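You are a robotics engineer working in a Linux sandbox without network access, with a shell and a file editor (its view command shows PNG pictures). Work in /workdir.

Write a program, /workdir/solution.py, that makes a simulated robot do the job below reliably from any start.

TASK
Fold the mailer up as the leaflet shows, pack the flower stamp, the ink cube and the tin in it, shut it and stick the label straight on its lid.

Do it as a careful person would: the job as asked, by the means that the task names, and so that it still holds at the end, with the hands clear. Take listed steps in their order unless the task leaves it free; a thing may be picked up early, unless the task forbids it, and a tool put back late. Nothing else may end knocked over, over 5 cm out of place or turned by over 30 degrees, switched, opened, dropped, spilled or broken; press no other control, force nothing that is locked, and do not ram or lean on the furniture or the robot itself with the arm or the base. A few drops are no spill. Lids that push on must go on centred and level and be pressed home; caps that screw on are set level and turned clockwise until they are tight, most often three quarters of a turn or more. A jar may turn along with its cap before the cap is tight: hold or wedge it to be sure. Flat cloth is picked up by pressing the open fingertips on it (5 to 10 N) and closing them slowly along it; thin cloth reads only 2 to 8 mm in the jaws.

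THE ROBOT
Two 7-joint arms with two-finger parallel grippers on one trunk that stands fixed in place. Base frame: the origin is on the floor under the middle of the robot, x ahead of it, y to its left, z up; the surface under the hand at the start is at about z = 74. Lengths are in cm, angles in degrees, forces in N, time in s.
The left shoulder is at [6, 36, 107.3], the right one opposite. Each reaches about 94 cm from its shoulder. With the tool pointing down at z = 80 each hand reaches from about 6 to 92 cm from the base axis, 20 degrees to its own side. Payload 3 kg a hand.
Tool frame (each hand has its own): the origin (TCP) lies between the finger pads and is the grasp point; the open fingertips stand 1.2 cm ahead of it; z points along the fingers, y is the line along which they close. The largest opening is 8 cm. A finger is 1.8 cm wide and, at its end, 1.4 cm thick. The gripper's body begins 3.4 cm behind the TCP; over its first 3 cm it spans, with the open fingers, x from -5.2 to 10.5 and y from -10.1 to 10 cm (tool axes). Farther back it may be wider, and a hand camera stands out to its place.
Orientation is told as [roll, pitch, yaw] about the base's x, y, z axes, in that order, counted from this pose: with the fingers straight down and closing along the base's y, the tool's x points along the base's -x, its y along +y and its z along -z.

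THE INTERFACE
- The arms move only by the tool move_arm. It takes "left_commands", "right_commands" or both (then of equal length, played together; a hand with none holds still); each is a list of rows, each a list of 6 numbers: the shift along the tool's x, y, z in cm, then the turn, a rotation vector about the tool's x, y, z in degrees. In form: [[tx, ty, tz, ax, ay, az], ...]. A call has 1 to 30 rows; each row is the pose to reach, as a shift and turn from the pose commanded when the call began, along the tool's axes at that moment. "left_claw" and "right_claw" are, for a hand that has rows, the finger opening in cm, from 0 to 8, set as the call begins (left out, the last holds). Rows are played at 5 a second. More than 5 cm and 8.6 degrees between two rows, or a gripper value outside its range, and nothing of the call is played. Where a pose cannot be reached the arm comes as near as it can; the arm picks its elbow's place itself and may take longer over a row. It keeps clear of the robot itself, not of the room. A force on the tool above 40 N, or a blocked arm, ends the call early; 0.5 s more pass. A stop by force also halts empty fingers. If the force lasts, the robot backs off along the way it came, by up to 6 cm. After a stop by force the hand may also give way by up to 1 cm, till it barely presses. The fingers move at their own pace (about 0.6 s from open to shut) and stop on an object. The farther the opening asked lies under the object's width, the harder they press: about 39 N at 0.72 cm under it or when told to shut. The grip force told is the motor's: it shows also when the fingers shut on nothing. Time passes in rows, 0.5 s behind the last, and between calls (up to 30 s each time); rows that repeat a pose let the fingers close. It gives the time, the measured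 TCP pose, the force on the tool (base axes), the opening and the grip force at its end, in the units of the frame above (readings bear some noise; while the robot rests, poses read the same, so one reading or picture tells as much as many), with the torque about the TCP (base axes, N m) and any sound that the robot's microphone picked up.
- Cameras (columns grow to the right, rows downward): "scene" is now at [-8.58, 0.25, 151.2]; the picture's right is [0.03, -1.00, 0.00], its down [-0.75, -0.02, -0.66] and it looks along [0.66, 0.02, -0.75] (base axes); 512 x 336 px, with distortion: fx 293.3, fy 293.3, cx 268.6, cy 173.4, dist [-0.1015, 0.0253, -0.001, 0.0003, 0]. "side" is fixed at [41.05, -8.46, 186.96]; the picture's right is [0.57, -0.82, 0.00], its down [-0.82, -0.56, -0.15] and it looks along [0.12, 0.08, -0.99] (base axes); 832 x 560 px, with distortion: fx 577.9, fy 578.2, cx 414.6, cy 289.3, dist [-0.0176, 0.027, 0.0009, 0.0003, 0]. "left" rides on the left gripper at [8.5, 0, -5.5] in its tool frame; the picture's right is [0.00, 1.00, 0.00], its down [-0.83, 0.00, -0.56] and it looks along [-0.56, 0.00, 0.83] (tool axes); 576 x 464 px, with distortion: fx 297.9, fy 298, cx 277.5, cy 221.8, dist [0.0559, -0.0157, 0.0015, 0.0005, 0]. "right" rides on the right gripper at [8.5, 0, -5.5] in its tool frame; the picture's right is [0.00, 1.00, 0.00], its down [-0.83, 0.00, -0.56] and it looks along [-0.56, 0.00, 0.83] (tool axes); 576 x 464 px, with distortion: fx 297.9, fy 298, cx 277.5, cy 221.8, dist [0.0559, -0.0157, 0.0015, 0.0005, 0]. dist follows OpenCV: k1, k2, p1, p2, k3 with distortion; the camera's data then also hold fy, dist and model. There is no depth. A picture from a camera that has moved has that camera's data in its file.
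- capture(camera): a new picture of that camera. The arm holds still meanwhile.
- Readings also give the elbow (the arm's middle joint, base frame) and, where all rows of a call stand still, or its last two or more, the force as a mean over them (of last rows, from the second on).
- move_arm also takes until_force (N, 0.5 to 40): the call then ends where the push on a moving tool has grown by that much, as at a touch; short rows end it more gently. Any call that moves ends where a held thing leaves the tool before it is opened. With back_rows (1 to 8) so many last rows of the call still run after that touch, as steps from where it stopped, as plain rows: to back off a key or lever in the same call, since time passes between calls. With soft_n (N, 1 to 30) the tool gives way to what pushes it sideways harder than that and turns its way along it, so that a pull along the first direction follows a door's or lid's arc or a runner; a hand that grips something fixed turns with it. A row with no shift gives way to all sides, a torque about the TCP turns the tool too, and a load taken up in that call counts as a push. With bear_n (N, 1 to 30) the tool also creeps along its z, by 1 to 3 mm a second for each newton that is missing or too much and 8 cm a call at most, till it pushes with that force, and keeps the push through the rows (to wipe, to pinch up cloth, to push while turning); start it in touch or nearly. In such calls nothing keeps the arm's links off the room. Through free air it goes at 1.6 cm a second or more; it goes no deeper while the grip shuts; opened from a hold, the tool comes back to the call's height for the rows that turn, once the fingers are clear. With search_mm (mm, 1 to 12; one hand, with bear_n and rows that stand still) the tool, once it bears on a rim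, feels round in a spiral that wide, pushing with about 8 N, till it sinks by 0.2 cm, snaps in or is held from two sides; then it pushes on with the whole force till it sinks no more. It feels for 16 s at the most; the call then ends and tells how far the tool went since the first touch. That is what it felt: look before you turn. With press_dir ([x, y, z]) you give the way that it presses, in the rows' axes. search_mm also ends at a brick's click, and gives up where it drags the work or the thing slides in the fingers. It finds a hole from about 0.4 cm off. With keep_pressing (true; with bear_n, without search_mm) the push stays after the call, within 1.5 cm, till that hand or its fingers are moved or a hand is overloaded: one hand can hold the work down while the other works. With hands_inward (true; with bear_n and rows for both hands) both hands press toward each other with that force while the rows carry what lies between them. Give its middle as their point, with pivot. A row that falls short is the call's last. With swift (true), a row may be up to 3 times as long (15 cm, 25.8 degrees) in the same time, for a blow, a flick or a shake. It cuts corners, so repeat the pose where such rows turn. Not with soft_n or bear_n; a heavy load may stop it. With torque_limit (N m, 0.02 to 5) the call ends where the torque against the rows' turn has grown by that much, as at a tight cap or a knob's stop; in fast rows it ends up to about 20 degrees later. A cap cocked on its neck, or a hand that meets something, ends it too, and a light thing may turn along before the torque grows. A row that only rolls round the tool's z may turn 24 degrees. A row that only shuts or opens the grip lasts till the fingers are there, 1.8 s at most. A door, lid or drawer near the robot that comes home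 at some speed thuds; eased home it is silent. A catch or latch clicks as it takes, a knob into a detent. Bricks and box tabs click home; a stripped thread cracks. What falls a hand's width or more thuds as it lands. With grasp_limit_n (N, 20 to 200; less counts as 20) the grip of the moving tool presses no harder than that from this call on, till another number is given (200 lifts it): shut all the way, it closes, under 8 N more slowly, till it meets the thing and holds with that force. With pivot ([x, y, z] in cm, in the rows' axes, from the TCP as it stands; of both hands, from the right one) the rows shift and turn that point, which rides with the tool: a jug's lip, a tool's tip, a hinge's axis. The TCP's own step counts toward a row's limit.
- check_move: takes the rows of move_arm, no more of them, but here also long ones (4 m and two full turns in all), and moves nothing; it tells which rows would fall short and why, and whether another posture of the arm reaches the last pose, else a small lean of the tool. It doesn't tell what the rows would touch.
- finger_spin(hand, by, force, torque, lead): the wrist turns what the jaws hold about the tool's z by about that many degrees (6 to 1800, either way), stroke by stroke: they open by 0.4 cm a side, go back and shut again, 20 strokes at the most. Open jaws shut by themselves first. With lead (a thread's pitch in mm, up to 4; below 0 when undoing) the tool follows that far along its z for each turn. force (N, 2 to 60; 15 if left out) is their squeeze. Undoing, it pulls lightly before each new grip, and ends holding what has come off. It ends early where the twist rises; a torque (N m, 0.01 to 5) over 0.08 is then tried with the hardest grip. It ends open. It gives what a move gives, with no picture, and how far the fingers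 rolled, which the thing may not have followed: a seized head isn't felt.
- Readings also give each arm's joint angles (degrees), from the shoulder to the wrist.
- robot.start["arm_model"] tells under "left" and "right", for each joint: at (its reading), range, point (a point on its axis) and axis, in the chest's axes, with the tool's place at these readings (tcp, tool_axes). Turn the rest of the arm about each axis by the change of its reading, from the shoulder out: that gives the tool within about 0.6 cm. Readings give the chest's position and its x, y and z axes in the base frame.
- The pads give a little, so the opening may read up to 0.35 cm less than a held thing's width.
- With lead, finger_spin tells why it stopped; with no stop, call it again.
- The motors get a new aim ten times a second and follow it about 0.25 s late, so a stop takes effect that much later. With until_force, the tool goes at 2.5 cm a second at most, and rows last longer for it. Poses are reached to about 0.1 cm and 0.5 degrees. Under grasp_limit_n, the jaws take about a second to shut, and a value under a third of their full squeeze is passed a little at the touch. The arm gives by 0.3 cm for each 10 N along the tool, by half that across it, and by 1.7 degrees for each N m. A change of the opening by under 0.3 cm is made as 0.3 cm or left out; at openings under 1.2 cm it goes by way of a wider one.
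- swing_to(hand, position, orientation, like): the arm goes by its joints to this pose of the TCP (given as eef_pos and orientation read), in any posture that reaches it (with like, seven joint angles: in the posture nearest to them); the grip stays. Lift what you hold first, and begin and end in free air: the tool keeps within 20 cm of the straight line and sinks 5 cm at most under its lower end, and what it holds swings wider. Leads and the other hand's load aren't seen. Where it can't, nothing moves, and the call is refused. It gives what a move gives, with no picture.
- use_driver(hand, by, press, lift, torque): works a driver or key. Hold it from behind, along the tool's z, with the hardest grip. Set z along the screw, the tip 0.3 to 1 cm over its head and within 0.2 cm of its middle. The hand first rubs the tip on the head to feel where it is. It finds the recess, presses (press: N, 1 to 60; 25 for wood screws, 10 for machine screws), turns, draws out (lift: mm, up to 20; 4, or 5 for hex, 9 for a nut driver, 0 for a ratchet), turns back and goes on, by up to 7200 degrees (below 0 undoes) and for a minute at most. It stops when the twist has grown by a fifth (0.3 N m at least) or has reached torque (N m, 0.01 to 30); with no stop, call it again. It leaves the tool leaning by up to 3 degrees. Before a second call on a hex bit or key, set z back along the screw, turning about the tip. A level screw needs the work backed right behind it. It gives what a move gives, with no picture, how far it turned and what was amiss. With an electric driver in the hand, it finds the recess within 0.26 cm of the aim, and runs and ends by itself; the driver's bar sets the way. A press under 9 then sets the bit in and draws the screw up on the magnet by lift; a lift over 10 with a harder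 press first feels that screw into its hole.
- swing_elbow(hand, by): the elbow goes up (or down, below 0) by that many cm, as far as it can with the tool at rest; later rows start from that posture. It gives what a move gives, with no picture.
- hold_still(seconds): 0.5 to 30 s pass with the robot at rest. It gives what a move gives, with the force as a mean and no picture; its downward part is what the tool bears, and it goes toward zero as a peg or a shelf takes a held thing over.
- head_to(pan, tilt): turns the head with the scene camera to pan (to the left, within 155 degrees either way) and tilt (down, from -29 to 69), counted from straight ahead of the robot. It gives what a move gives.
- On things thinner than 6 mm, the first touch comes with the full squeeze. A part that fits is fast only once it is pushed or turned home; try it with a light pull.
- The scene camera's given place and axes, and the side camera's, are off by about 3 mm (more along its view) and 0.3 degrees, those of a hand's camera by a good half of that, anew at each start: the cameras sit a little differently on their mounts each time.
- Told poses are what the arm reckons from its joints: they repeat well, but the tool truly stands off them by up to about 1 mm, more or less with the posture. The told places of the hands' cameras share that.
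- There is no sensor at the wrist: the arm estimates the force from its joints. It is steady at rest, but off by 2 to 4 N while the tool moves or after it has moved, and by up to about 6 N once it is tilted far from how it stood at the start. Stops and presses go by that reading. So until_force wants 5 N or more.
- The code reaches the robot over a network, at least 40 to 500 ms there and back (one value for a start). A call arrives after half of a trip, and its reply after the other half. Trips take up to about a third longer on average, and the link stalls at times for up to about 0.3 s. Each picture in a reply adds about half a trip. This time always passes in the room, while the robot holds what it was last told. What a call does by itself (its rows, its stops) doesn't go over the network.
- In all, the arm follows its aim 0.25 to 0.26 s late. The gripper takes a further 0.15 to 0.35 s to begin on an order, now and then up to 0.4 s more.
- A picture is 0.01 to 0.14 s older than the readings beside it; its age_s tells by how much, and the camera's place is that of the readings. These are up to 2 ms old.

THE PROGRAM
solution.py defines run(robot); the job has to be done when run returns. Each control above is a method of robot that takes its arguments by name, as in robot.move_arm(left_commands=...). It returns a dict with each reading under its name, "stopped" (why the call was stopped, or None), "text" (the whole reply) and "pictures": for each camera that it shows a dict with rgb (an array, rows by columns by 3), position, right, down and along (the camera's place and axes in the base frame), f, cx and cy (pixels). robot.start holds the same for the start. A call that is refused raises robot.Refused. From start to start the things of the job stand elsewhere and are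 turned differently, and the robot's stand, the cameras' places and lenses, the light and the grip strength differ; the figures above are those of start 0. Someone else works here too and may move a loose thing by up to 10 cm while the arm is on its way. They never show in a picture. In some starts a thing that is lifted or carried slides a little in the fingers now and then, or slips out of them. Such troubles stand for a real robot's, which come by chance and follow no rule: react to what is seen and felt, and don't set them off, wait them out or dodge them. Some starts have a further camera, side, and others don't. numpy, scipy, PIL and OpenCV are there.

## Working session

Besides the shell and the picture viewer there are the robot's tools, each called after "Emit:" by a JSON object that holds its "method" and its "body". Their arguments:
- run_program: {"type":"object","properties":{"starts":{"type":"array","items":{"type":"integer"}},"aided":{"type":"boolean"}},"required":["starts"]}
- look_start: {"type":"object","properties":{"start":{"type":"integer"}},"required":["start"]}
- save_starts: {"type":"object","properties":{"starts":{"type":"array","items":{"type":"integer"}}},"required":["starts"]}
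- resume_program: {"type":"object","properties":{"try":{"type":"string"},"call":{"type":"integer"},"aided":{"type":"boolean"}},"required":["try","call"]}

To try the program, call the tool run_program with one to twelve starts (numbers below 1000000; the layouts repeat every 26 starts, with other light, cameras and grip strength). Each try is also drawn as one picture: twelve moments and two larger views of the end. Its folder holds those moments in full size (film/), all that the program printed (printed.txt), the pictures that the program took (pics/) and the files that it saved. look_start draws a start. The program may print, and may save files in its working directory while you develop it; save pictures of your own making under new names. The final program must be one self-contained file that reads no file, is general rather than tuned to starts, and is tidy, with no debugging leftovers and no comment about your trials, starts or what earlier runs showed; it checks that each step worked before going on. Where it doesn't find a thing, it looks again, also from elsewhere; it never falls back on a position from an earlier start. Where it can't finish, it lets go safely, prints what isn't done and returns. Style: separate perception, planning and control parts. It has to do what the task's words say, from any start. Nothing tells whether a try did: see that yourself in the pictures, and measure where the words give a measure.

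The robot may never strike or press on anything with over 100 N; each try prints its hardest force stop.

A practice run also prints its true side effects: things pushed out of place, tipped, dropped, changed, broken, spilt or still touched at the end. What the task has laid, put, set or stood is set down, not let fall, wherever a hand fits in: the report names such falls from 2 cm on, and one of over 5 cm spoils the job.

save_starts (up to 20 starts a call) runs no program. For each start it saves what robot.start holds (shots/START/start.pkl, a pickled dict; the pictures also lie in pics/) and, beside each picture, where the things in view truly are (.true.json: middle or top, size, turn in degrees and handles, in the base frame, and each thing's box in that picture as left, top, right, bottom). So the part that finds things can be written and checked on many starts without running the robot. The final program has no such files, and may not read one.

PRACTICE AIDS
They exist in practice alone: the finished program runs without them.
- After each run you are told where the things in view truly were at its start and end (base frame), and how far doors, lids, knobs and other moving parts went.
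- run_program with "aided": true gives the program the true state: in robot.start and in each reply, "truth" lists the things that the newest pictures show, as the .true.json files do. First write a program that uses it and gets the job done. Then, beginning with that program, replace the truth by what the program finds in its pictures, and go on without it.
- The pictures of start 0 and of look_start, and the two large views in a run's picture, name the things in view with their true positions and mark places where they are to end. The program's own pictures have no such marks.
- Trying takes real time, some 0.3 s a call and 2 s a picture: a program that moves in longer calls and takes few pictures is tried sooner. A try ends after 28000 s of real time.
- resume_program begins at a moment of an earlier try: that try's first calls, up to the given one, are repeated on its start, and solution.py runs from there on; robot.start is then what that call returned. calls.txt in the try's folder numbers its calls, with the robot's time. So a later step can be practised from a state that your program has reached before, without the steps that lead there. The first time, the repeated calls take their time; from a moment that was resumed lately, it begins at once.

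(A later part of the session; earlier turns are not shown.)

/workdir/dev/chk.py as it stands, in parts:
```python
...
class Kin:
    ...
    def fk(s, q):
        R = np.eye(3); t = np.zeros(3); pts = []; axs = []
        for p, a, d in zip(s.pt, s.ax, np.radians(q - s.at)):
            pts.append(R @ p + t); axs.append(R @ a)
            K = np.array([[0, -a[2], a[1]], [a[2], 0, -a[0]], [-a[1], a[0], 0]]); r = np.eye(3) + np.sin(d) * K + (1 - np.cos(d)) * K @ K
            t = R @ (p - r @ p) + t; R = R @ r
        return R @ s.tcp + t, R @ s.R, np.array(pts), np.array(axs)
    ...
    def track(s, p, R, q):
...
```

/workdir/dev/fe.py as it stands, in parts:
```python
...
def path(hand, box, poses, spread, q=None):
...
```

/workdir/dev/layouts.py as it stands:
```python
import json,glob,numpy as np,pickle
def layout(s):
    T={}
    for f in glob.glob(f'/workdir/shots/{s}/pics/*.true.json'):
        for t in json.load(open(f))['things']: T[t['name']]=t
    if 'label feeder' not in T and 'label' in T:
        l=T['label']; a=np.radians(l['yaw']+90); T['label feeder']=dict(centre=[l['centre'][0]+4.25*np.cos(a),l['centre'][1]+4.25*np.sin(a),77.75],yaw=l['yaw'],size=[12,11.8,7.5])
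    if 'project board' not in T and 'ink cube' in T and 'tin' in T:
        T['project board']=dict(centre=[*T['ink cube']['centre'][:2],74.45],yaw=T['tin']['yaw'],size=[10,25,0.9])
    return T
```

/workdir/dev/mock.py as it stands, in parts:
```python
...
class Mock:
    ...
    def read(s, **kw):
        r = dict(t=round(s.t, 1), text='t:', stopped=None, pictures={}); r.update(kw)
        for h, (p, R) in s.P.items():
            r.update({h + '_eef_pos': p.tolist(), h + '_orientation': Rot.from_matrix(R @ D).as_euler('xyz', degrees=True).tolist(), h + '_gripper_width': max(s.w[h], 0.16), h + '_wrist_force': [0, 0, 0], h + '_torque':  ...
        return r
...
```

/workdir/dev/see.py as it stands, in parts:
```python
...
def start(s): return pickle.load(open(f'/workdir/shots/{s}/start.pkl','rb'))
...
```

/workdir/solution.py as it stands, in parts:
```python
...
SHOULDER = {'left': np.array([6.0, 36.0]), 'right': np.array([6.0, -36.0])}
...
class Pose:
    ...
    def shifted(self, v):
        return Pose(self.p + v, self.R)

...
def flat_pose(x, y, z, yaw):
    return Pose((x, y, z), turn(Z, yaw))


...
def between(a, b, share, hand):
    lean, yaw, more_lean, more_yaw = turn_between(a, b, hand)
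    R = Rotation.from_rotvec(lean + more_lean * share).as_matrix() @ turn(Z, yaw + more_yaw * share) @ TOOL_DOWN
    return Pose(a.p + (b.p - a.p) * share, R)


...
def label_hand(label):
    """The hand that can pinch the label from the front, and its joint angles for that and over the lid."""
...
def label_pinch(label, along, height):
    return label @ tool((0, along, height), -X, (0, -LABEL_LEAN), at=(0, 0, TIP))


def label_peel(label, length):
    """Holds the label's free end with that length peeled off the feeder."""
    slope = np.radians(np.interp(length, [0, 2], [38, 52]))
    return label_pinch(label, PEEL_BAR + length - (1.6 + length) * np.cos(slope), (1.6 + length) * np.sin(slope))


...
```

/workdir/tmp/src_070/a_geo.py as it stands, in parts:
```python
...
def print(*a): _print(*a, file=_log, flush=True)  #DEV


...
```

```bash
cd /workdir; cat build; cat src/a_geo.py | sed -n 1,143p
```

```text
#!/usr/bin/env python3
import sys; sys.path.insert(0, '/workdir/dev')
from layouts import layout
S = {None: []}; keys = [None]
for a in sys.argv[1:]:
    if a[0] == '<':
        run, call = a[1:].split(':'); st = [x for x in map(eval, open(f'/workdir/runs/{run}/states.txt')) if x[0] == int(call)][-1]
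        S[None].append(f'!job.restore({st[0]}, {st[2]})')
    elif a[0] == '@': keys = [int(n) for n in a[1:].split(',')]
    else:
        for k in keys: S.setdefault(k, []).extend("survey clear_board raise_front place_blank raise_back stand_walls fold_side('left') move_box('left',job.room.places()[1]) fold_side('right') pack move_box('right',job.room.places()[1]) fold_wing('right') fold_wing('left') shut_lid stick_label".split() if a == 'all' else [a])
C = {n: [*layout(n)['mailer']['centre'][:2], layout(n)['mailer']['yaw']] for n in S if n is not None}
open('/workdir/solution.py', 'w').write(''.join(open(f'/workdir/src/{f}.py').read() for f in 'a_geo b_blank bb_see bc_plan bd_poses c_ctrl d_truth e_job z_run'.split()) + f'STAGES = {S}\nCENTRES = {C}\n')
import re
from collections import namedtuple
from contextlib import suppress

import numpy as np
import cv2
from scipy.optimize import least_squares
from scipy.spatial.transform import Rotation
import pickle, traceback  #DEV
np.set_printoptions(precision=2, suppress=True, linewidth=200)  #DEV
_log = open('log.txt', 'w'); _print = print  #DEV
def print(*a): _print(*a, file=_log, flush=True)  #DEV


class Trouble(Exception):
    """A step could not be done."""


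# ---------------------------------------------------------------------------
# Geometry
# ---------------------------------------------------------------------------

X, Y, Z = np.eye(3)
TOOL_DOWN = np.diag([-1.0, 1.0, -1.0])
OUTWARD = {'left': 1.0, 'right': -1.0}      # along the base's y
OTHER = {'left': 'right', 'right': 'left'}
SHOULDER = {'left': np.array([6.0, 36.0]), 'right': np.array([6.0, -36.0])}
TIP = 1.2                   # from the TCP to the fingertips
PALM = 3.4                  # from the TCP back to the gripper's body
FINGER = 0.9                # half a finger's width
THICK = 1.4                 # a finger's thickness at its end


def vec(*v):
    return np.array(v, float)


def unit(v):
    return np.asarray(v, float) / np.linalg.norm(v)


def turn(axis, degrees):
    return Rotation.from_rotvec(unit(axis) * np.radians(degrees)).as_matrix()


def heading(v):
    return np.degrees(np.arctan2(v[1], v[0]))


def wrapped(degrees, middle=0.0, period=360.0):
    return (degrees - middle + period / 2) % period - period / 2 + middle


def steps(a, b, most):
    """Evenly spaced values after a, up to b."""
    return np.linspace(a, b, int(np.ceil(abs(b - a) / most)) + 1)[1:]


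class Pose:
    def __init__(self, p=(0, 0, 0), R=None):
        self.p = np.array(p, float)
        self.R = np.eye(3) if R is None else R

    def __matmul__(self, other):
        if isinstance(other, Pose):
            return Pose(self.p + self.R @ other.p, self.R @ other.R)
        return np.asarray(other, float) @ self.R.T + self.p

    def inverse(self):
        return Pose(-self.R.T @ self.p, self.R.T)

    def shifted(self, v):
        return Pose(self.p + v, self.R)

    def backed(self, distance):
        return self.shifted(-distance * self.R[:, 2])

    def turned(self, point, axis, degrees):
        G = turn(axis, degrees)
        return Pose(point + G @ (self.p - point), G @ self.R)

    def near(self, other, distance, degrees):
        return np.linalg.norm(self.p - other.p) < distance and abs(wrapped(self.yaw - other.yaw)) < degrees

    @property
    def yaw(self):
        return heading(self.R[:, 0])


def flat_pose(x, y, z, yaw):
    return Pose((x, y, z), turn(Z, yaw))


def tool(point, camera, lean=(0, 0), at=(0, 0, 0)):
    """Tool pose with its fingers down and its camera toward `camera`, leant by `lean` (degrees
    toward x and y) and placed so that the tool's point `at` lies on `point`."""
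    R = turn(Z, heading(camera) - 180) @ TOOL_DOWN
    R = Rotation.from_rotvec(np.radians([-lean[1], lean[0], 0])).as_matrix() @ R
    return Pose(np.asarray(point, float) - R @ np.asarray(at, float), R)


def standing(pose, opening, height):
    """The pose, raised or lowered till the lowest corner of its fingertips is at that height."""
    corners = [(x, y, TIP) for x in (-FINGER, FINGER) for y in (-opening / 2 - THICK, opening / 2 + THICK)]
    return pose.shifted((height - (pose @ corners)[:, 2].min()) * Z)


def lean_of(R):
    """The rotation vector by which a tool leans from pointing down."""
    axis = np.cross(-Z, R[:, 2])
    size = np.linalg.norm(axis)
    return axis / max(size, 1e-9) * np.arctan2(size, -R[2, 2])


def lean_and_yaw(R, hand):
    """Splits a tool's turn into a lean and a yaw within that wrist's range."""
    lean = lean_of(R)
    upright = Rotation.from_rotvec(-lean).as_matrix() @ R @ TOOL_DOWN
    return lean, wrapped(heading(upright[:, 0]), -90 * OUTWARD[hand])


def righted(pose, share):
    """The pose with that share of its lean taken out."""
    return Pose(pose.p, Rotation.from_rotvec(-share * lean_of(pose.R)).as_matrix() @ pose.R)


def turn_between(a, b, hand):
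    """Lean and yaw at a, and their changes on the way to b."""
    (lean_a, yaw_a), (lean_b, yaw_b) = lean_and_yaw(a.R, hand), lean_and_yaw(b.R, hand)
    short_way = wrapped(yaw_b - yaw_a)
    return lean_a, yaw_a, lean_b - lean_a, short_way if abs(short_way) < 20 else yaw_b - yaw_a


def between(a, b, share, hand):
    lean, yaw, more_lean, more_yaw = turn_between(a, b, hand)
    R = Rotation.from_rotvec(lean + more_lean * share).as_matrix() @ turn(Z, yaw + more_yaw * share) @ TOOL_DOWN
    return Pose(a.p + (b.p - a.p) * share, R)


def rows_needed(a, b, hand, step, swing):
    _, _, more_lean, more_yaw = turn_between(a, b, hand)
    angle = 1.05 * np.hypot(np.degrees(np.linalg.norm(more_lean)), more_yaw)
    return max(1, int(np.ceil(max(np.linalg.norm(b.p - a.p) / step, angle / swing) - 1e-6)))
```

```bash
cd /workdir; cat dev/runmock.py; sed -n 1,200p dev/mock.py 2>/dev/null | cut -c1-220; ls dev
```

```text
import sys, os, pickle; sys.path.insert(0, '/workdir/dev'); os.chdir('/workdir/tmp')
from mock import Mock
from multiprocessing import Pool
SRC = open('/workdir/solution.py').read().replace("open('log.txt', 'w')", "__import__('sys').stdout")
def one(n):
    g = {}; exec(SRC, g)
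    m = Mock(n); g['run'](m); return n, f"{n} ({m.T['mailer']['yaw']:.0f}) t={m.t:.0f} " + m.summary(float(os.environ.get('LIM', 2))), m.segs
if __name__ == '__main__':
    R = Pool(2).map(one, [int(a) for a in sys.argv[1:]] or range(26), 1)
    if os.environ.get('OUT'): pickle.dump({n: g for n, _, g in R}, open(os.environ['OUT'], 'wb'))
    else:
        for r in R: print(r[1])
"""kinematic stand-in for the robot: reach, arm against arm, hands against the room"""
import sys, os, numpy as np
sys.path.insert(0, '/workdir/dev')
from layouts import layout
from chk import Kin, hand_world, _S, cKDTree, Rot, poly_dist
import pickle
D = np.diag([-1., 1, -1])
def boxdist(P, t, top):
    a = np.radians(t['yaw']); q = (P[:, :2] - t['centre'][:2]) @ np.array([[np.cos(a), -np.sin(a)], [np.sin(a), np.cos(a)]])
    d = np.column_stack([np.abs(q) - np.array(t['size'][:2]) / 2, P[:, 2] - top])
    return np.linalg.norm(np.maximum(d, 0), axis=1) + np.minimum(d.max(1), 0)
class Mock:
    class Refused(Exception): pass
    def __init__(s, n):
        s.start = pickle.load(open(f'/workdir/shots/{n}/start.pkl', 'rb')); s.T = layout(n); s.t = 0; s.tag = ''; s.worst = {}; s.panels = None
        s.K = {h: Kin(s.start['arm_model'][h]) for h in ('left', 'right')}; s.q = {h: s.K[h].at.copy() for h in s.K}
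        s.P = {h: (np.array(s.start[h + '_eef_pos']), Rot.from_euler('xyz', s.start[h + '_orientation'], degrees=True).as_matrix() @ D) for h in s.K}
        s.w = {h: 8.0 for h in s.K}; s.cache = {}; s.segs = {}
    def mark(s, tag, hand):
        s.tag = tag
        if os.environ.get('Q') and hand: print(f'{s.t:.0f} {tag} {hand[0]}', np.int32(s.q[hand]), f'tilt {s.K[hand].tilt(s.q[hand]):.0f}')
    seg = None
    def segment(s, hand, spread):
        f = sys._getframe(2)
        if f.f_code.co_name == 'from_aside': f = f.f_back
        name = f.f_code.co_name
        if name == 'lift_front': name += '.w' if hand == f.f_locals['worker'] else '.h'
        if name == 'crease_ears' and spread == 0: name += '.front'
        if name == 'take_front': name += str(f.f_locals['lean'])
        s.seg = {**(s.seg or {}), hand[0]: name + '.' + hand[0]}
        return float(os.environ.get('TILT', spread)) if spread else 0
    def note(s, what, v):
        k = (s.tag, what)
        if os.environ.get('WHY') and os.environ['WHY'] in what and v < s.worst.get(k, 1e9) and getattr(s, 'job', None) and s.job.box is not None:
            h = 'left' if what[0] == 'l' else 'right'; p, R = s.P[h]; f = sys._getframe(); names = []
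            while f: names.append(f.f_code.co_name); f = f.f_back
            names = [n for n in names[3:] if n not in ('move_arm', '_play', 'move', 'go', 'shift')][:2]
            s.why = {**getattr(s, 'why', {}), k: (v, f"{names} box{s.job.box.p[:2].round(0)} p{(s.job.box.inverse() @ p).round(0)} lean{np.degrees(np.arcsin(-s.job.box.R.T @ R[:, 2]))[:2].round(0)} q{np.int32(s.q[h])}")}
        s.worst[k] = min(s.worst.get(k, 1e9), v)
        if s.seg and (what[1] == '.' or what in ('arms', 'hands')):
            k = (s.seg.get(what[0], '-'), what[2:]) if what[1] == '.' else (s.seg.get('l', '') + '+' + s.seg.get('r', ''), what)
            s.segs[k] = min(s.segs.get(k, (1e9, '')), (v, s.tag))
    def read(s, **kw):
        r = dict(t=round(s.t, 1), text='t:', stopped=None, pictures={}); r.update(kw)
        for h, (p, R) in s.P.items():
            r.update({h + '_eef_pos': p.tolist(), h + '_orientation': Rot.from_matrix(R @ D).as_euler('xyz', degrees=True).tolist(), h + '_gripper_width': max(s.w[h], 0.16), h + '_wrist_force': [0, 0, 0], h + '_torque': 
        return r
    def check(s, moved):
        for h in s.K:
            if h in moved or h not in s.cache:
                q0 = s.q[h]; s.q[h], e = s.K[h].track(*s.P[h], q0); s.note(h[0] + '.flip', 3 + s.q[h][5] / 5); s.note(h[0] + '.FOLD', (min(172, 184 + 23 * min(np.sin(np.radians(s.q[h][4])), 0)) - s.q[h][3]) / 4); s.note(
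                s.note(h[0] + '.reach', -e + 3 if e > 0.3 else 9); m = np.minimum(s.q[h] - s.K[h].rng[:, 0], s.K[h].rng[:, 1] - s.q[h]); s.note(f'{h[0]}.j{m.argmin() + 1}', m.min() / 2)
                parts = hand_world(*s.P[h], round(s.w[h] * 2) / 2); A = np.vstack([v[::3] for v in parts.values()]); S = s.K[h].spheres(s.q[h]); s.cache[h] = (A, S, cKDTree(A))
                B = np.vstack([v for k, v in parts.items() if k != 'finger']); s.note(h[0] + '.table', B[:, 2].min() - 74 + 1); s.note(h[0] + '.tip', (parts['finger'][:, 2].min() - 74) * 10 + 3)
                for n, top in (('label feeder', 81.6), ('project board', 76.7)):
                    if n in s.T: s.note(h[0] + '.' + n.split()[1], min(boxdist(A, s.T[n], top).min(), (boxdist(S[:, :3], s.T[n], top) - S[:, 3]).min()))
        j = getattr(s, 'job', None)
        if j and j.box is not None and os.environ.get('PANELS') and j.angles.get('back', 0) > 70:
            key = (j.box.p.tobytes(), repr(j.angles))
            if s.panels is None or s.panels[0] != key:
                pts = []
                for o in s.outlines(j.box, j.angles):
                    for a, b in zip(o, np.roll(o, -1, 0)): pts += [np.linspace(a + (b - a) * t, o.mean(0), 14) for t in np.linspace(0, 1, int(np.linalg.norm(b - a) / 0.5) + 2)]
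                s.panels = (key, cKDTree(np.vstack(pts)))
            for h in moved:
                parts = hand_world(*s.P[h], round(s.w[h] * 2) / 2); S = s.cache[h][1]
                s.note(h[0] + '.CARD', min(s.panels[1].query(np.vstack([v for k, v in parts.items() if k != 'finger']), distance_upper_bound=2)[0].min(), (s.panels[1].query(S[:, :3])[0] - S[:, 3]).min() + 1))
        (A, S, TA), (B, U, TB) = s.cache['left'], s.cache['right']
        s.note('arms', min((np.linalg.norm(S[:, None, :3] - U[None, :, :3], axis=2) - S[:, None, 3] - U[None, :, 3]).min(), (TA.query(U[:, :3])[0] - U[:, 3]).min(), (TB.query(S[:, :3])[0] - S[:, 3]).min()))
        s.note('hands', TA.query(B, distance_upper_bound=4)[0].min() + 1)
    def move_arm(s, until_force=None, **kw):
        rows = {h: kw[h + '_commands'] for h in s.K if h + '_commands' in kw}; P0 = dict(s.P)
        for h in rows: s.w[h] = kw.get(h + '_claw', s.w[h])
        for n in ('tin', 'ink cube', 'flower stamp'):
            for h in rows:
                if kw.get(h + '_claw') == 0 and np.linalg.norm(s.P[h][0] - s.T[n]['centre']) < 1.6: s.w[h] = s.T[n]['size'][0]
        if kw.get('bear_n') == 9 and 'left' in rows:
            d = P0['left'][1] @ np.array(rows['left'][-1][:3])
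            for n in ('project board', 'tin', 'ink cube', 'flower stamp'): s.T[n]['centre'] = list(np.add(s.T[n]['centre'], d))
        for k in range(len(next(iter(rows.values())))):
            for h in rows:
                r = np.array(rows[h][k]); p, R = P0[h]; new = (p + R @ r[:3], R @ Rot.from_rotvec(r[3:], degrees=True).as_matrix())
                assert np.linalg.norm(new[0] - s.P[h][0]) <= 5 and np.degrees(Rot.from_matrix(new[1].T @ s.P[h][1]).magnitude()) <= 8.6, (s.tag, 'row too long')
                s.P[h] = new; low = hand_world(*new, round(s.w[h] * 2) / 2)['finger'][:, 2].min()
                if until_force and low < 74.05:
                    s.P[h] = (new[0] + [0, 0, 74.05 - low], new[1]); s.check(rows); s.t += 1
                    return s.read(stopped='touch', text='t: as was asked')
            s.t += 0.2; s.check(rows)
        s.t += 0.7
        return s.read(stopped='touch', text='t: as was asked') if until_force and until_force < 9 else s.read()
    def swing_to(s, hand, position, orientation, like):
        s.P[hand] = (np.array(position), Rot.from_euler('xyz', orientation, degrees=True).as_matrix() @ D); q = np.array(like, float)
        s.note(hand[0] + '.SWING', 0 if s.P[hand][0][2] < 94 and 'label' not in s.seg.get('r') else 9); s.q[hand], e = s.K[hand].track(*s.P[hand], q); s.q[hand], e = s.K[hand].track(*s.P[hand], s.q[hand]); s.t += 4; s.ch
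        return s.read()
    def swing_elbow(s, hand, by):
        K = s.K[hand]; goal = K.fk(s.q[hand])[2][3][2] + by
        for _ in range(200):
            p0, R0, pts, axs = K.fk(s.q[hand]); n = np.linalg.svd(np.vstack([np.cross(axs, p0 - pts).T, 30 * axs.T]))[2][-1]
            best = min((K.track(*s.P[hand], s.q[hand] + d * n)[0] for d in (3, -3)), key=lambda q: abs(K.fk(q)[2][3][2] - goal))
            if abs(K.fk(best)[2][3][2] - goal) > abs(pts[3][2] - goal) - 0.003: break
            s.q[hand] = best
        s.t += 3; s.check([hand])
        return s.read()
    def hold_still(s, seconds): s.t += seconds + 0.2; return s.read()
    def summary(s, lim=2.0):
        if os.environ.get('WHY'): return ''.join(f'\n   {t}:{w} {v:.1f} {x}' for (t, w), (v, x) in s.why.items() if v < lim)
        return '; '.join(f'{t}:{w} {v:.1f}' for (t, w), v in s.worst.items() if v < lim and 'tip' not in w and not ('board' in w and (t in ('hover', 'gripped', '') or 'board slid' in t)) and not ('feeder' in w and t in (
agg.py
arms.py
cam.py
chk.py
contr.py
e1.py
e2.py
e3.py
e4.py
e5.py
e6.py
fe.py
fitik.py
grid.py
help.py
lab_ik.py
lab_ik2.py
labmock.py
layouts.py
lib0.py
mis.py
mock.py
model.py
pc.py
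plan.py
plan2.py
q.py
runmock.py
see.py
show.py
stats.py
sub.py
sweep.py
tilts.py
tones.py
x1.py
```

```bash
cd /workdir; cat dev/layouts.py | cut -c1-200; cat dev/lab_ik2.py | cut -c1-220 | head -40; grep -n "class Kin" -A32 dev/chk.py | cut -c1-220; python3 -c "
import pickle; s=pickle.load(open('shots/0/start.pkl','rb')); print(s['arm_model']['left']['range'])"; ls shots | tr '\n' ' '
```

```text
import json,glob,numpy as np,pickle
def layout(s):
    T={}
    for f in glob.glob(f'/workdir/shots/{s}/pics/*.true.json'):
        for t in json.load(open(f))['things']: T[t['name']]=t
    if 'label feeder' not in T and 'label' in T:
        l=T['label']; a=np.radians(l['yaw']+90); T['label feeder']=dict(centre=[l['centre'][0]+4.25*np.cos(a),l['centre'][1]+4.25*np.sin(a),77.75],yaw=l['yaw'],size=[12,11.8,7.5])
    if 'project board' not in T and 'ink cube' in T and 'tin' in T:
        T['project board']=dict(centre=[*T['ink cube']['centre'][:2],74.45],yaw=T['tin']['yaw'],size=[10,25,0.9])
    return T
import sys; sys.path.insert(0,'/workdir/dev')
import numpy as np
from lab_ik import *
from multiprocessing import Pool
from chk import Rot
def solve(K,P,q,it=45):
    q=np.array(q,float)
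    for i in range(it):
        p0,R0,pts,axs=K.fk(q); e=np.r_[P.p-p0,30*Rot.from_matrix(P.R@R0.T).as_rotvec()]
        J=np.vstack([np.cross(axs,p0-pts).T,30*axs.T]); Ji=J.T@np.linalg.inv(J@J.T+2*np.eye(6)); n=np.linalg.norm(e)
        dq=Ji@(e*min(1,15/(n+1e-9)))
        if i<it-6:
            gq=np.exp(-(q-K.rng[:,0])/15)-np.exp(-(K.rng[:,1]-q)/15); gq[1]-=q[1]/900;  gq[2]-=q[2]/900
            dq+=(np.eye(7)-Ji@J)@gq*0.4
        q=np.clip(q+np.degrees(dq),K.rng[:,0],K.rng[:,1])
    return q,n,np.minimum(q-K.rng[:,0],K.rng[:,1]-q)
def best(h,P):
    K=KIN[h]; b=(-1,None)
    for j5 in (-130,0,130):
      for j7 in (-130,-20,70):
        q,n,m=solve(K,P,[0,25,0,130,j5,50,j7])
        if n<0.2 and m.min()>b[0]: b=(m.min(),q,m.argmin()+1)
    return b
def one(s):
    l=layout(s)['label']; u=turn(Z,l['yaw']-90)@X; p=np.array(l['centre'])+3.3*u; out=f'{s} {p[:2].round(0)} {l["yaw"]}'
    for h,side in (('right',1),('right',-1),('left',-1)):
        out+=f' | {h[0]}{side}'
        for lean in (45,):
            b=best(h,tool(p,turn(Z,90*side)@u,lean*u[:2])); out+=f' {b[0]:.0f}'+('' if b[1] is None else f' j{b[2]} {b[1].round().astype(int)}')
    return out
if __name__=='__main__':
    for r in Pool(2).imap(one,range(26)): print(r)
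    for xc in (41,45,50):
      for yc in (-5,2,10):
        out=f'{xc},{yc}'
        for h,side in (('right',1),('right',-1),('left',1),('left',-1)):
            b=best(h,tool((xc-3.5,yc-2,82.5),turn(Z,90*side)@-X,(-45,0))); out+=f' | {h[0]}{side} {b[0]:.0f}'+('' if b[1] is None else f' {b[1].round().astype(int)}')
        print(out)
34:class Kin:
35-    def __init__(s, m):
36-        s.at = np.array(m['at']); s.rng = np.array(m['range']); s.pt = np.array(m['point']) + [0, 0, 107.3]; s.ax = np.array(m['axis']); s.ax /= np.linalg.norm(s.ax, axis=1)[:, None]
37-        s.side = -np.sign(s.pt[0][1]) * np.sign(s.ax[5][1]); s.tcp = np.array(m['tcp']) + [0, 0, 107.3]; s.R = np.array(m['tool_axes']).T
38-    def fk(s, q):
39-        R = np.eye(3); t = np.zeros(3); pts = []; axs = []
40-        for p, a, d in zip(s.pt, s.ax, np.radians(q - s.at)):
41-            pts.append(R @ p + t); axs.append(R @ a)
42-            K = np.array([[0, -a[2], a[1]], [a[2], 0, -a[0]], [-a[1], a[0], 0]]); r = np.eye(3) + np.sin(d) * K + (1 - np.cos(d)) * K @ K
43-            t = R @ (p - r @ p) + t; R = R @ r
44-        return R @ s.tcp + t, R @ s.R, np.array(pts), np.array(axs)
45-    def ik(s, p, R, q, it=60):
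46-        q = np.array(q, float); mid = getattr(s, 'home', np.array([0, 0, 0, 110, 0, 70, -45.])); wt = np.array([.3, .3, 1, .3, .5, .5, .05])
47-        for i in range(it):
48-            p0, R0_, pts, axs = s.fk(q)
49-            e = np.r_[p - p0, 30 * Rot.from_matrix(R @ R0_.T).as_rotvec()]
50-            J = np.vstack([np.cross(axs, p0 - pts).T, 30 * axs.T]); Ji = J.T @ np.linalg.inv(J @ J.T + 2 * np.eye(6))
51-            n = np.linalg.norm(e); dq = Ji @ (e * min(1, 8 / (n + 1e-9)))
52-            if i < it - 8: dq += (np.eye(7) - Ji @ J) @ (np.radians(mid - q) * wt * 0.3)
53-            q = np.clip(q + np.degrees(dq), s.rng[:, 0], s.rng[:, 1])
54-        return q, n
55-    def track(s, p, R, q):
56-        q = np.array(q, float)
57-        for i in range(25):
58-            p0, R0_, pts, axs = s.fk(q)
59-            e = np.r_[p - p0, 30 * Rot.from_matrix(R @ R0_.T).as_rotvec()]; n = np.linalg.norm(e)
60-            if n < 0.02: break
61-            J = np.vstack([np.cross(axs, p0 - pts).T, 30 * axs.T]); e = e * min(1, 2 / n)
62-            for _ in range(3):
63-                dq = np.degrees(J.T @ np.linalg.solve(J @ J.T + 0.5 * np.eye(6), e)); out = (q + dq < s.rng[:, 0]) | (q + dq > s.rng[:, 1])
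64-                if not out.any(): break
65-                J[:, out] = 0
66-            q = np.clip(q + dq, s.rng[:, 0], s.rng[:, 1])
[[-164.0, 164.0], [-99.0, 99.0], [-164.0, 164.0], [6.0, 174.0], [-164.0, 164.0], [-33.0, 179.0], [-209.0, 119.0]]
0 1 10 11 12 13 14 15 16 17 18 19 2 20 21 22 23 24 25 3 4 5 6 7 8 9 
```

```bash
cd /workdir; cat > dev/lab3.py <<'E'
import sys,os,pickle; sys.path.insert(0,'/workdir/dev'); os.chdir('/workdir/tmp')
from layouts import layout
from chk import Kin
from multiprocessing import Pool
exec(open('/workdir/solution.py').read().replace("open('log.txt', 'w')", "__import__('sys').stdout"))
def one(n):
    st=pickle.load(open(f'/workdir/shots/{n}/start.pkl','rb')); t=layout(n)['label']; label=flat_pose(*t['centre'],t['yaw']); out=-label.R[:,1]
    under=label_pinch(label,-2.6,0.2); way=[under.shifted(2*out+14*Z)]+[between(under.shifted(2*out+14*Z),under.shifted(2.5*out),s,'left') for s in np.linspace(0,1,8)]+[under]+[label_peel(label,l) for l in (0,2,4,5.8)]+[label_peel(label,5.8).shifted(z*Z) for z in (4,8)]
    s=f"{n:2d} {label.p[:2].round(0)} {t['yaw']:.0f} m={np.linalg.norm((label.p + 19 * out)[:2] - SHOULDER['left']):.1f} {label_hand(label)[0][0]}{label_hand(label)[1][4]}"
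    for h,like in (('left',(60, 55, -4, 75, -65, 35, 15)),('right',(20, 22, -20, 138, 140, 28, -60)),('right',(5, 20, 0, 140, -135, 30, -110))):
        K=Kin(st['arm_model'][h]); q=np.array(like,float); worst=(1e9,0); E=0; fold=99; w=0
        for k,P in enumerate(way):
            for _ in range(4 if k==0 else 1): q,e=K.track(P.p,P.R,q)
            m=np.minimum(q-K.rng[:,0],K.rng[:,1]-q); worst=min(worst,(m.min(),m.argmin()+1)); E=max(E,e); fold=min(fold,min(172,184+23*min(np.sin(np.radians(q[4])),0))-q[3])
            pts=K.fk(q)[2]; w=max(w,np.linalg.norm(pts[4]-pts[0]))
        s+=f' | {h[0]} '+(f'j{worst[1]} {worst[0]:.0f} f{fold:.0f} w{w:.1f}' if E<0.3 else f'-{E:.1f}')
    return s
for r in Pool(2).map(one,range(26)): print(r)
E
OMP_NUM_THREADS=1 python3 dev/lab3.py; grep -h "see .* label" runs/070_start*/log.txt | head -3; python3 - <<'E'
import pickle
for s in (86,):
    import glob
    d=pickle.load(open(sorted(glob.glob(f'/workdir/runs/070_start{s}/v*_right.pkl'))[-1],'rb')); t=d['truth']; t=t['things'] if isinstance(t,dict) else t
    print([(x['name'],x['centre'],x['yaw']) for x in t if 'label' in x['name']])
E
```

```text
 0 [ 63. -34.] -69 m=86.2 r140 | l -6.3 | r j5 21 f31 w43.8 | r j5 0 f38 w46.3
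 1 [ 60. -28.] -90 m=72.8 l-65 | l j2 39 f84 w67.1 | r j5 0 f27 w40.6 | r j5 0 f27 w42.4
 2 [ 61. -34.] -73 m=83.8 r140 | l -3.7 | r j5 13 f28 w42.3 | r j5 0 f32 w43.1
 3 [ 60. -48.] -90 m=90.9 r140 | l -12.6 | r j5 10 f28 w42.1 | r j5 0 f31 w42.3
 4 [ 62. -39.] -98 m=81.2 r-135 | l -2.9 | r j5 0 f31 w42.6 | r j5 0 f31 w44.2
 5 [ 60. -49.] -66 m=99.9 r140 | l -17.2 | r j4 30 f28 w41.8 | r j5 0 f49 w50.4
 6 [ 63. -27.] -63 m=82.4 r140 | l -2.2 | r j5 20 f32 w44.5 | r j5 0 f39 w46.8
 7 [ 48. -30.] -107 m=65.1 l-65 | l j2 50 f62 w61.7 | r j5 0 f15 w33.6 | r j4 5 f-6 w29.6
 8 [ 58. -37.] -94 m=79.3 l-65 | l -0.8 | r j5 0 f21 w37.1 | r j5 0 f21 w38.0
 9 [ 53. -29.] -84 m=72.3 l-65 | l j2 42 f83 w65.9 | r -1.2 | r -0.9
10 [ 66. -27.] -113 m=69.7 l-65 | l j2 37 f78 w67.6 | r j5 0 f55 w53.7 | r j4 38 f26 w46.8
11 [ 54. -50.] -68 m=97.4 r140 | l -17.9 | r j4 20 f18 w36.6 | r j5 0 f37 w44.8
12 [ 53. -35.] -59 m=86.2 r140 | l -6.9 | r j4 15 f13 w34.2 | r j5 0 f27 w39.7
13 [ 54. -21.] -111 m=59.0 l-65 | l j6 51 f51 w58.7 | r j5 0 f39 w45.5 | r j4 21 f8 w37.4
14 [ 51. -37.] -110 m=71.6 l-65 | l j2 39 f81 w67.4 | r j5 0 f17 w34.5 | r j4 11 f3 w32.9
15 [ 65. -34.] -74 m=85.4 r140 | l -5.0 | r j5 13 f34 w45.5 | r j5 0 f39 w46.6
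16 [ 45. -25.] -67 m=72.1 l-65 | l j2 43 f85 w65.6 | r -0.4 | r -2.1
17 [ 65. -26.] -105 m=70.3 l-65 | l j2 39 f78 w67.1 | r j5 0 f48 w50.7 | r j5 31 f26 w46.3
18 [ 59. -28.] -71 m=78.5 l-65 | l j2 26 f99 w71.0 | r j5 5 f26 w41.4 | r j5 0 f27 w40.3
19 [ 45. -36.] -74 m=79.7 r140 | l j2 14 f99 w71.9 | r j4 2 f0 w27.6 | r -2.1
20 [ 55. -30.] -114 m=66.7 l-65 | l j2 45 f68 w64.6 | r j5 1 f32 w42.4 | r j4 19 f7 w36.9
21 [ 56. -31.] -108 m=69.3 l-65 | l j2 42 f74 w65.8 | r j5 0 f28 w40.4 | r j4 20 f9 w37.4
22 [ 72. -40.] -57 m=99.8 r140 | l -17.1 | r j4 49 f47 w51.2 | r j5 1 f72 w60.5
23 [ 49. -22.] -106 m=58.1 l-65 | l j2 59 f47 w56.5 | r j5 1 f27 w39.7 | r j4 11 f-1 w32.7
24 [ 58. -40.] -120 m=75.6 l-65 | l j2 20 f98 w71.8 | r j5 0 f32 w42.7 | r j4 22 f11 w39.0
25 [ 55. -38.] -76 m=84.9 r140 | l -4.5 | r j5 14 f18 w36.7 | r j5 0 f21 w37.5
   see 42 label (array([ 0.1 , -0.15]), np.float64(0.0)) 
   see 45 label (array([-0.22, -0.16]), np.float64(-0.7)) 
   see 42 label (array([0.05, 0.2 ]), np.float64(0.0)) 
[('label', [58.1, -37.4, 81.5], -94.0), ('label feeder', [62.4, -37.7, 77.7], -94.0)]
```

```bash
cd /workdir; grep -n -B2 "BAD LOOK" runs/070_start90/log.txt | cut -c1-140; W=200 ./L2 070 90 "== pack" | sed -n 1,48p | sed -E 's/ q=.*//'
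```

```text
131-   mismatch [0.047]
132-   look 19 err [0.18 0.57] 0.8 B=91/89
133:   BAD LOOK
--
140-   mismatch [0.049]
141-   look 22 err [0.14 0.99] 0.5 B=92/89
142:   BAD LOOK
--
150-   mismatch [0.069]
151-   look 25 err [0.13 1.26] 0.5 B=93/89
152:   BAD LOOK
--
160-   mismatch [0.073]
161-   look 28 err [0.17 1.36] 0.3 B=93/89
162:   BAD LOOK
--
169-   mismatch [0.059]
170-   look 30 err [0.01 0.51] 1.2 B=91/89
171:   BAD LOOK
== pack call 225
559 wall taken: (45.6,8.0,0.1 -89 0) Li=84 Rt=88 Ri=92 | r p=[ 8.34 -1.01  5.74] F=[-0.7  1.  -0.6] w=0.64
566 slid: (45.7,0.0,0.1 -89 0) Rt=87 Ri=92 | r p=[28.97  1.95 21.89] F=[-1.7  0.2  0.4] w=4.05
   mismatch [0.047]
   look 19 err [0.18 0.57] 0.8/89
   BAD LOOK
566 to flower stamp:tin[-22.8  22.    1.7]/0/148 ink[-27.2  14.9   1.8]/0/142 flo[-31.6   7.9   1.8]/0/152 None 
   see 20 flower stamp (array([ 0. , -0.1]), np.float64(0.0)) 
572 hover:tin[-22.8  22.    1.7]/0/148 ink[-27.2  14.9   1.8]/0/142 flo[-31.6   7.9   1.8]/0/152 None  | l p=[-31.47   7.93   5.8 ] F=[ 0.1 -0.4  0.2] w=7.57
   see 21 flower stamp (array([-0.2,  0. ]), np.float64(0.0)) 
576 gripped:tin[-22.8  22.    1.7]/0/148 ink[-27.1  14.9   1.8]/0/142 flo[-31.4   7.8   1.8]/0/152 None  | l p=[-31.58   7.72   2.8 ] F=[ 0.8 -0.9  1. ] w=4.93
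578 beside:tin[-22.8  22.    1.7]/0/148 ink[-27.1  14.9   1.8]/0/142 flo[-25.4  -3.4   4.7]/0/-180 None  | l p=[-25.44  -3.54   5.67] F=[-0.3  0.1  1.7] w=4.91
   mismatch [0.049]
   look 22 err [0.14 0.99] 0.5 B=92/89
   BAD LOOK
587 opened:tin[-22.9  21.4   1.7]/0/149 ink[-27.2  14.3   1.8]/0/143 flo[ 2.3 -2.5  1.1]/0/-179 None  | l p=[ 2.31 -2.51  3.38] F=[-0.3 -0.7  0.8] w=5.92
592 to ink cube:tin[-22.9  21.4   1.7]/0/149 ink[-27.2  14.3   1.8]/0/143 flo[ 2.3 -2.5  1.1]/0/-179 None 
   see 23 ink cube (array([-0.1,  0.2]), np.float64(-0.0)) 
597 hover:tin[-22.9  21.4   1.7]/0/149 ink[-27.2  14.3   1.8]/0/143 flo[ 2.3 -2.5  1.1]/0/-179 None  | l p=[-27.26  14.21   5.82] F=[ 0.1 -0.8  0. ] w=5.92
   see 24 ink cube (array([-0.3,  0.2]), np.float64(-2.0)) 
602 gripped:tin[-22.9  21.4   1.7]/0/149 ink[-27.1  14.2   1.8]/0/142 flo[ 2.3 -2.5  1.1]/0/-179 None  | l p=[-27.33  14.04   2.85] F=[ 1.  -0.5  1.1] w=3.33
604 beside:tin[-22.9  21.4   1.7]/0/149 ink[-25.3  -3.2   4.7]/1/180 flo[ 2.3 -2.5  1.1]/0/-179 None  | l p=[-25.42  -3.51   5.69] F=[1.2 0.5 0. ] w=3.33
   mismatch [0.069]
   look 25 err [0.13 1.26] 0.5 B=93/89
   BAD LOOK
613 opened:tin[-22.9  21.1   1.7]/0/149 ink[-3.  -2.3  1.1]/0/180 flo[ 2.3 -2.7  1.1]/0/-179 None  | l p=[-3.03 -2.51  3.33] F=[ 0.8 -1.5  1.5] w=4.33
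617 to tin:tin[-22.9  21.1   1.7]/0/149 ink[-3.  -2.3  1.1]/0/180 flo[ 2.3 -2.7  1.1]/0/-179 None 
   see 26 tin (array([-0.2,  0.1]), np.float64(30.0)) 
623 hover:tin[-22.9  21.1   1.7]/0/149 ink[-3.  -2.3  1.1]/0/180 flo[ 2.3 -2.7  1.1]/0/-179 None  | l p=[-22.92  20.96   5.77] F=[ 0.8 -1.1  1.5] w=7.03
   see 27 tin (array([-0.1,  0.1]), np.float64(30.0)) 
628 gripped:tin[-22.8  21.    1.8]/0/149 ink[-3.  -2.3  1.1]/0/180 flo[ 2.3 -2.7  1.1]/0/-179 None  | l p=[-22.87  21.08   2.8 ] F=[ 1.4 -0.7 -0.1] w=4.24
630 beside:tin[-25.3  -3.5   4.8]/1/-169 ink[-3.  -2.3  1.1]/0/180 flo[ 2.3 -2.7  1.1]/0/-179 None  | l p=[-25.43  -3.58   5.75] F=[2.4 0.2 0.3] w=4.24
   mismatch [0.073]
   look 28 err [0.17 1.36] 0.3 B=93/89
   BAD LOOK
639 opened:tin[-0.6  1.8  2.1]/33/-172 ink[-3.1 -1.3  1.1]/0/180 flo[ 2.3 -1.6  1.1]/0/-179 None  | l p=[-0.69  1.28  4.08] F=[0.2 0.1 0.5] w=5.24
   mismatch [0.099]
   look 29 err [0.14 0.27] 0.6/89
== move_box('right',job.room.plac call 279
651 wall taken: (46.8,0.0,0.1 -89 0) Li=84 Rt=87 Ri=93 | r p=[ 8.19 -0.96  5.76] F=[-1.3  0.9  0. ] w=0.63
658 slid: (45.0,8.0,0.1 -90 0) Lt=96 Li=84 | r p=[29.05  2.5  21.95] F=[-2.3 -0.1 -1.5] w=4.03
   mismatch [0.059]
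   look 30 err [0.01 0.51] 1.2/89
   BAD LOOK
== fold_wing('right') call 286
   elbow l 72 60.0 62 [ 0.16 -0.05  0.1 ]
671 wall held: (45.0,8.1,0.1 -90 0) Lt=96 Li=83 Rt=86 | l p=[-8.32 -3.79  7.82] F=[ 1.4  1.6 21.4] w=0.0
671 to wing: (45.0,8.1,0.1 -90 0) Lt=96 Li=83 Rt=86 | r p=[29.06  1.85 21.93] F=[-0.9  1.2  0.1] w=4.03 H=21
```

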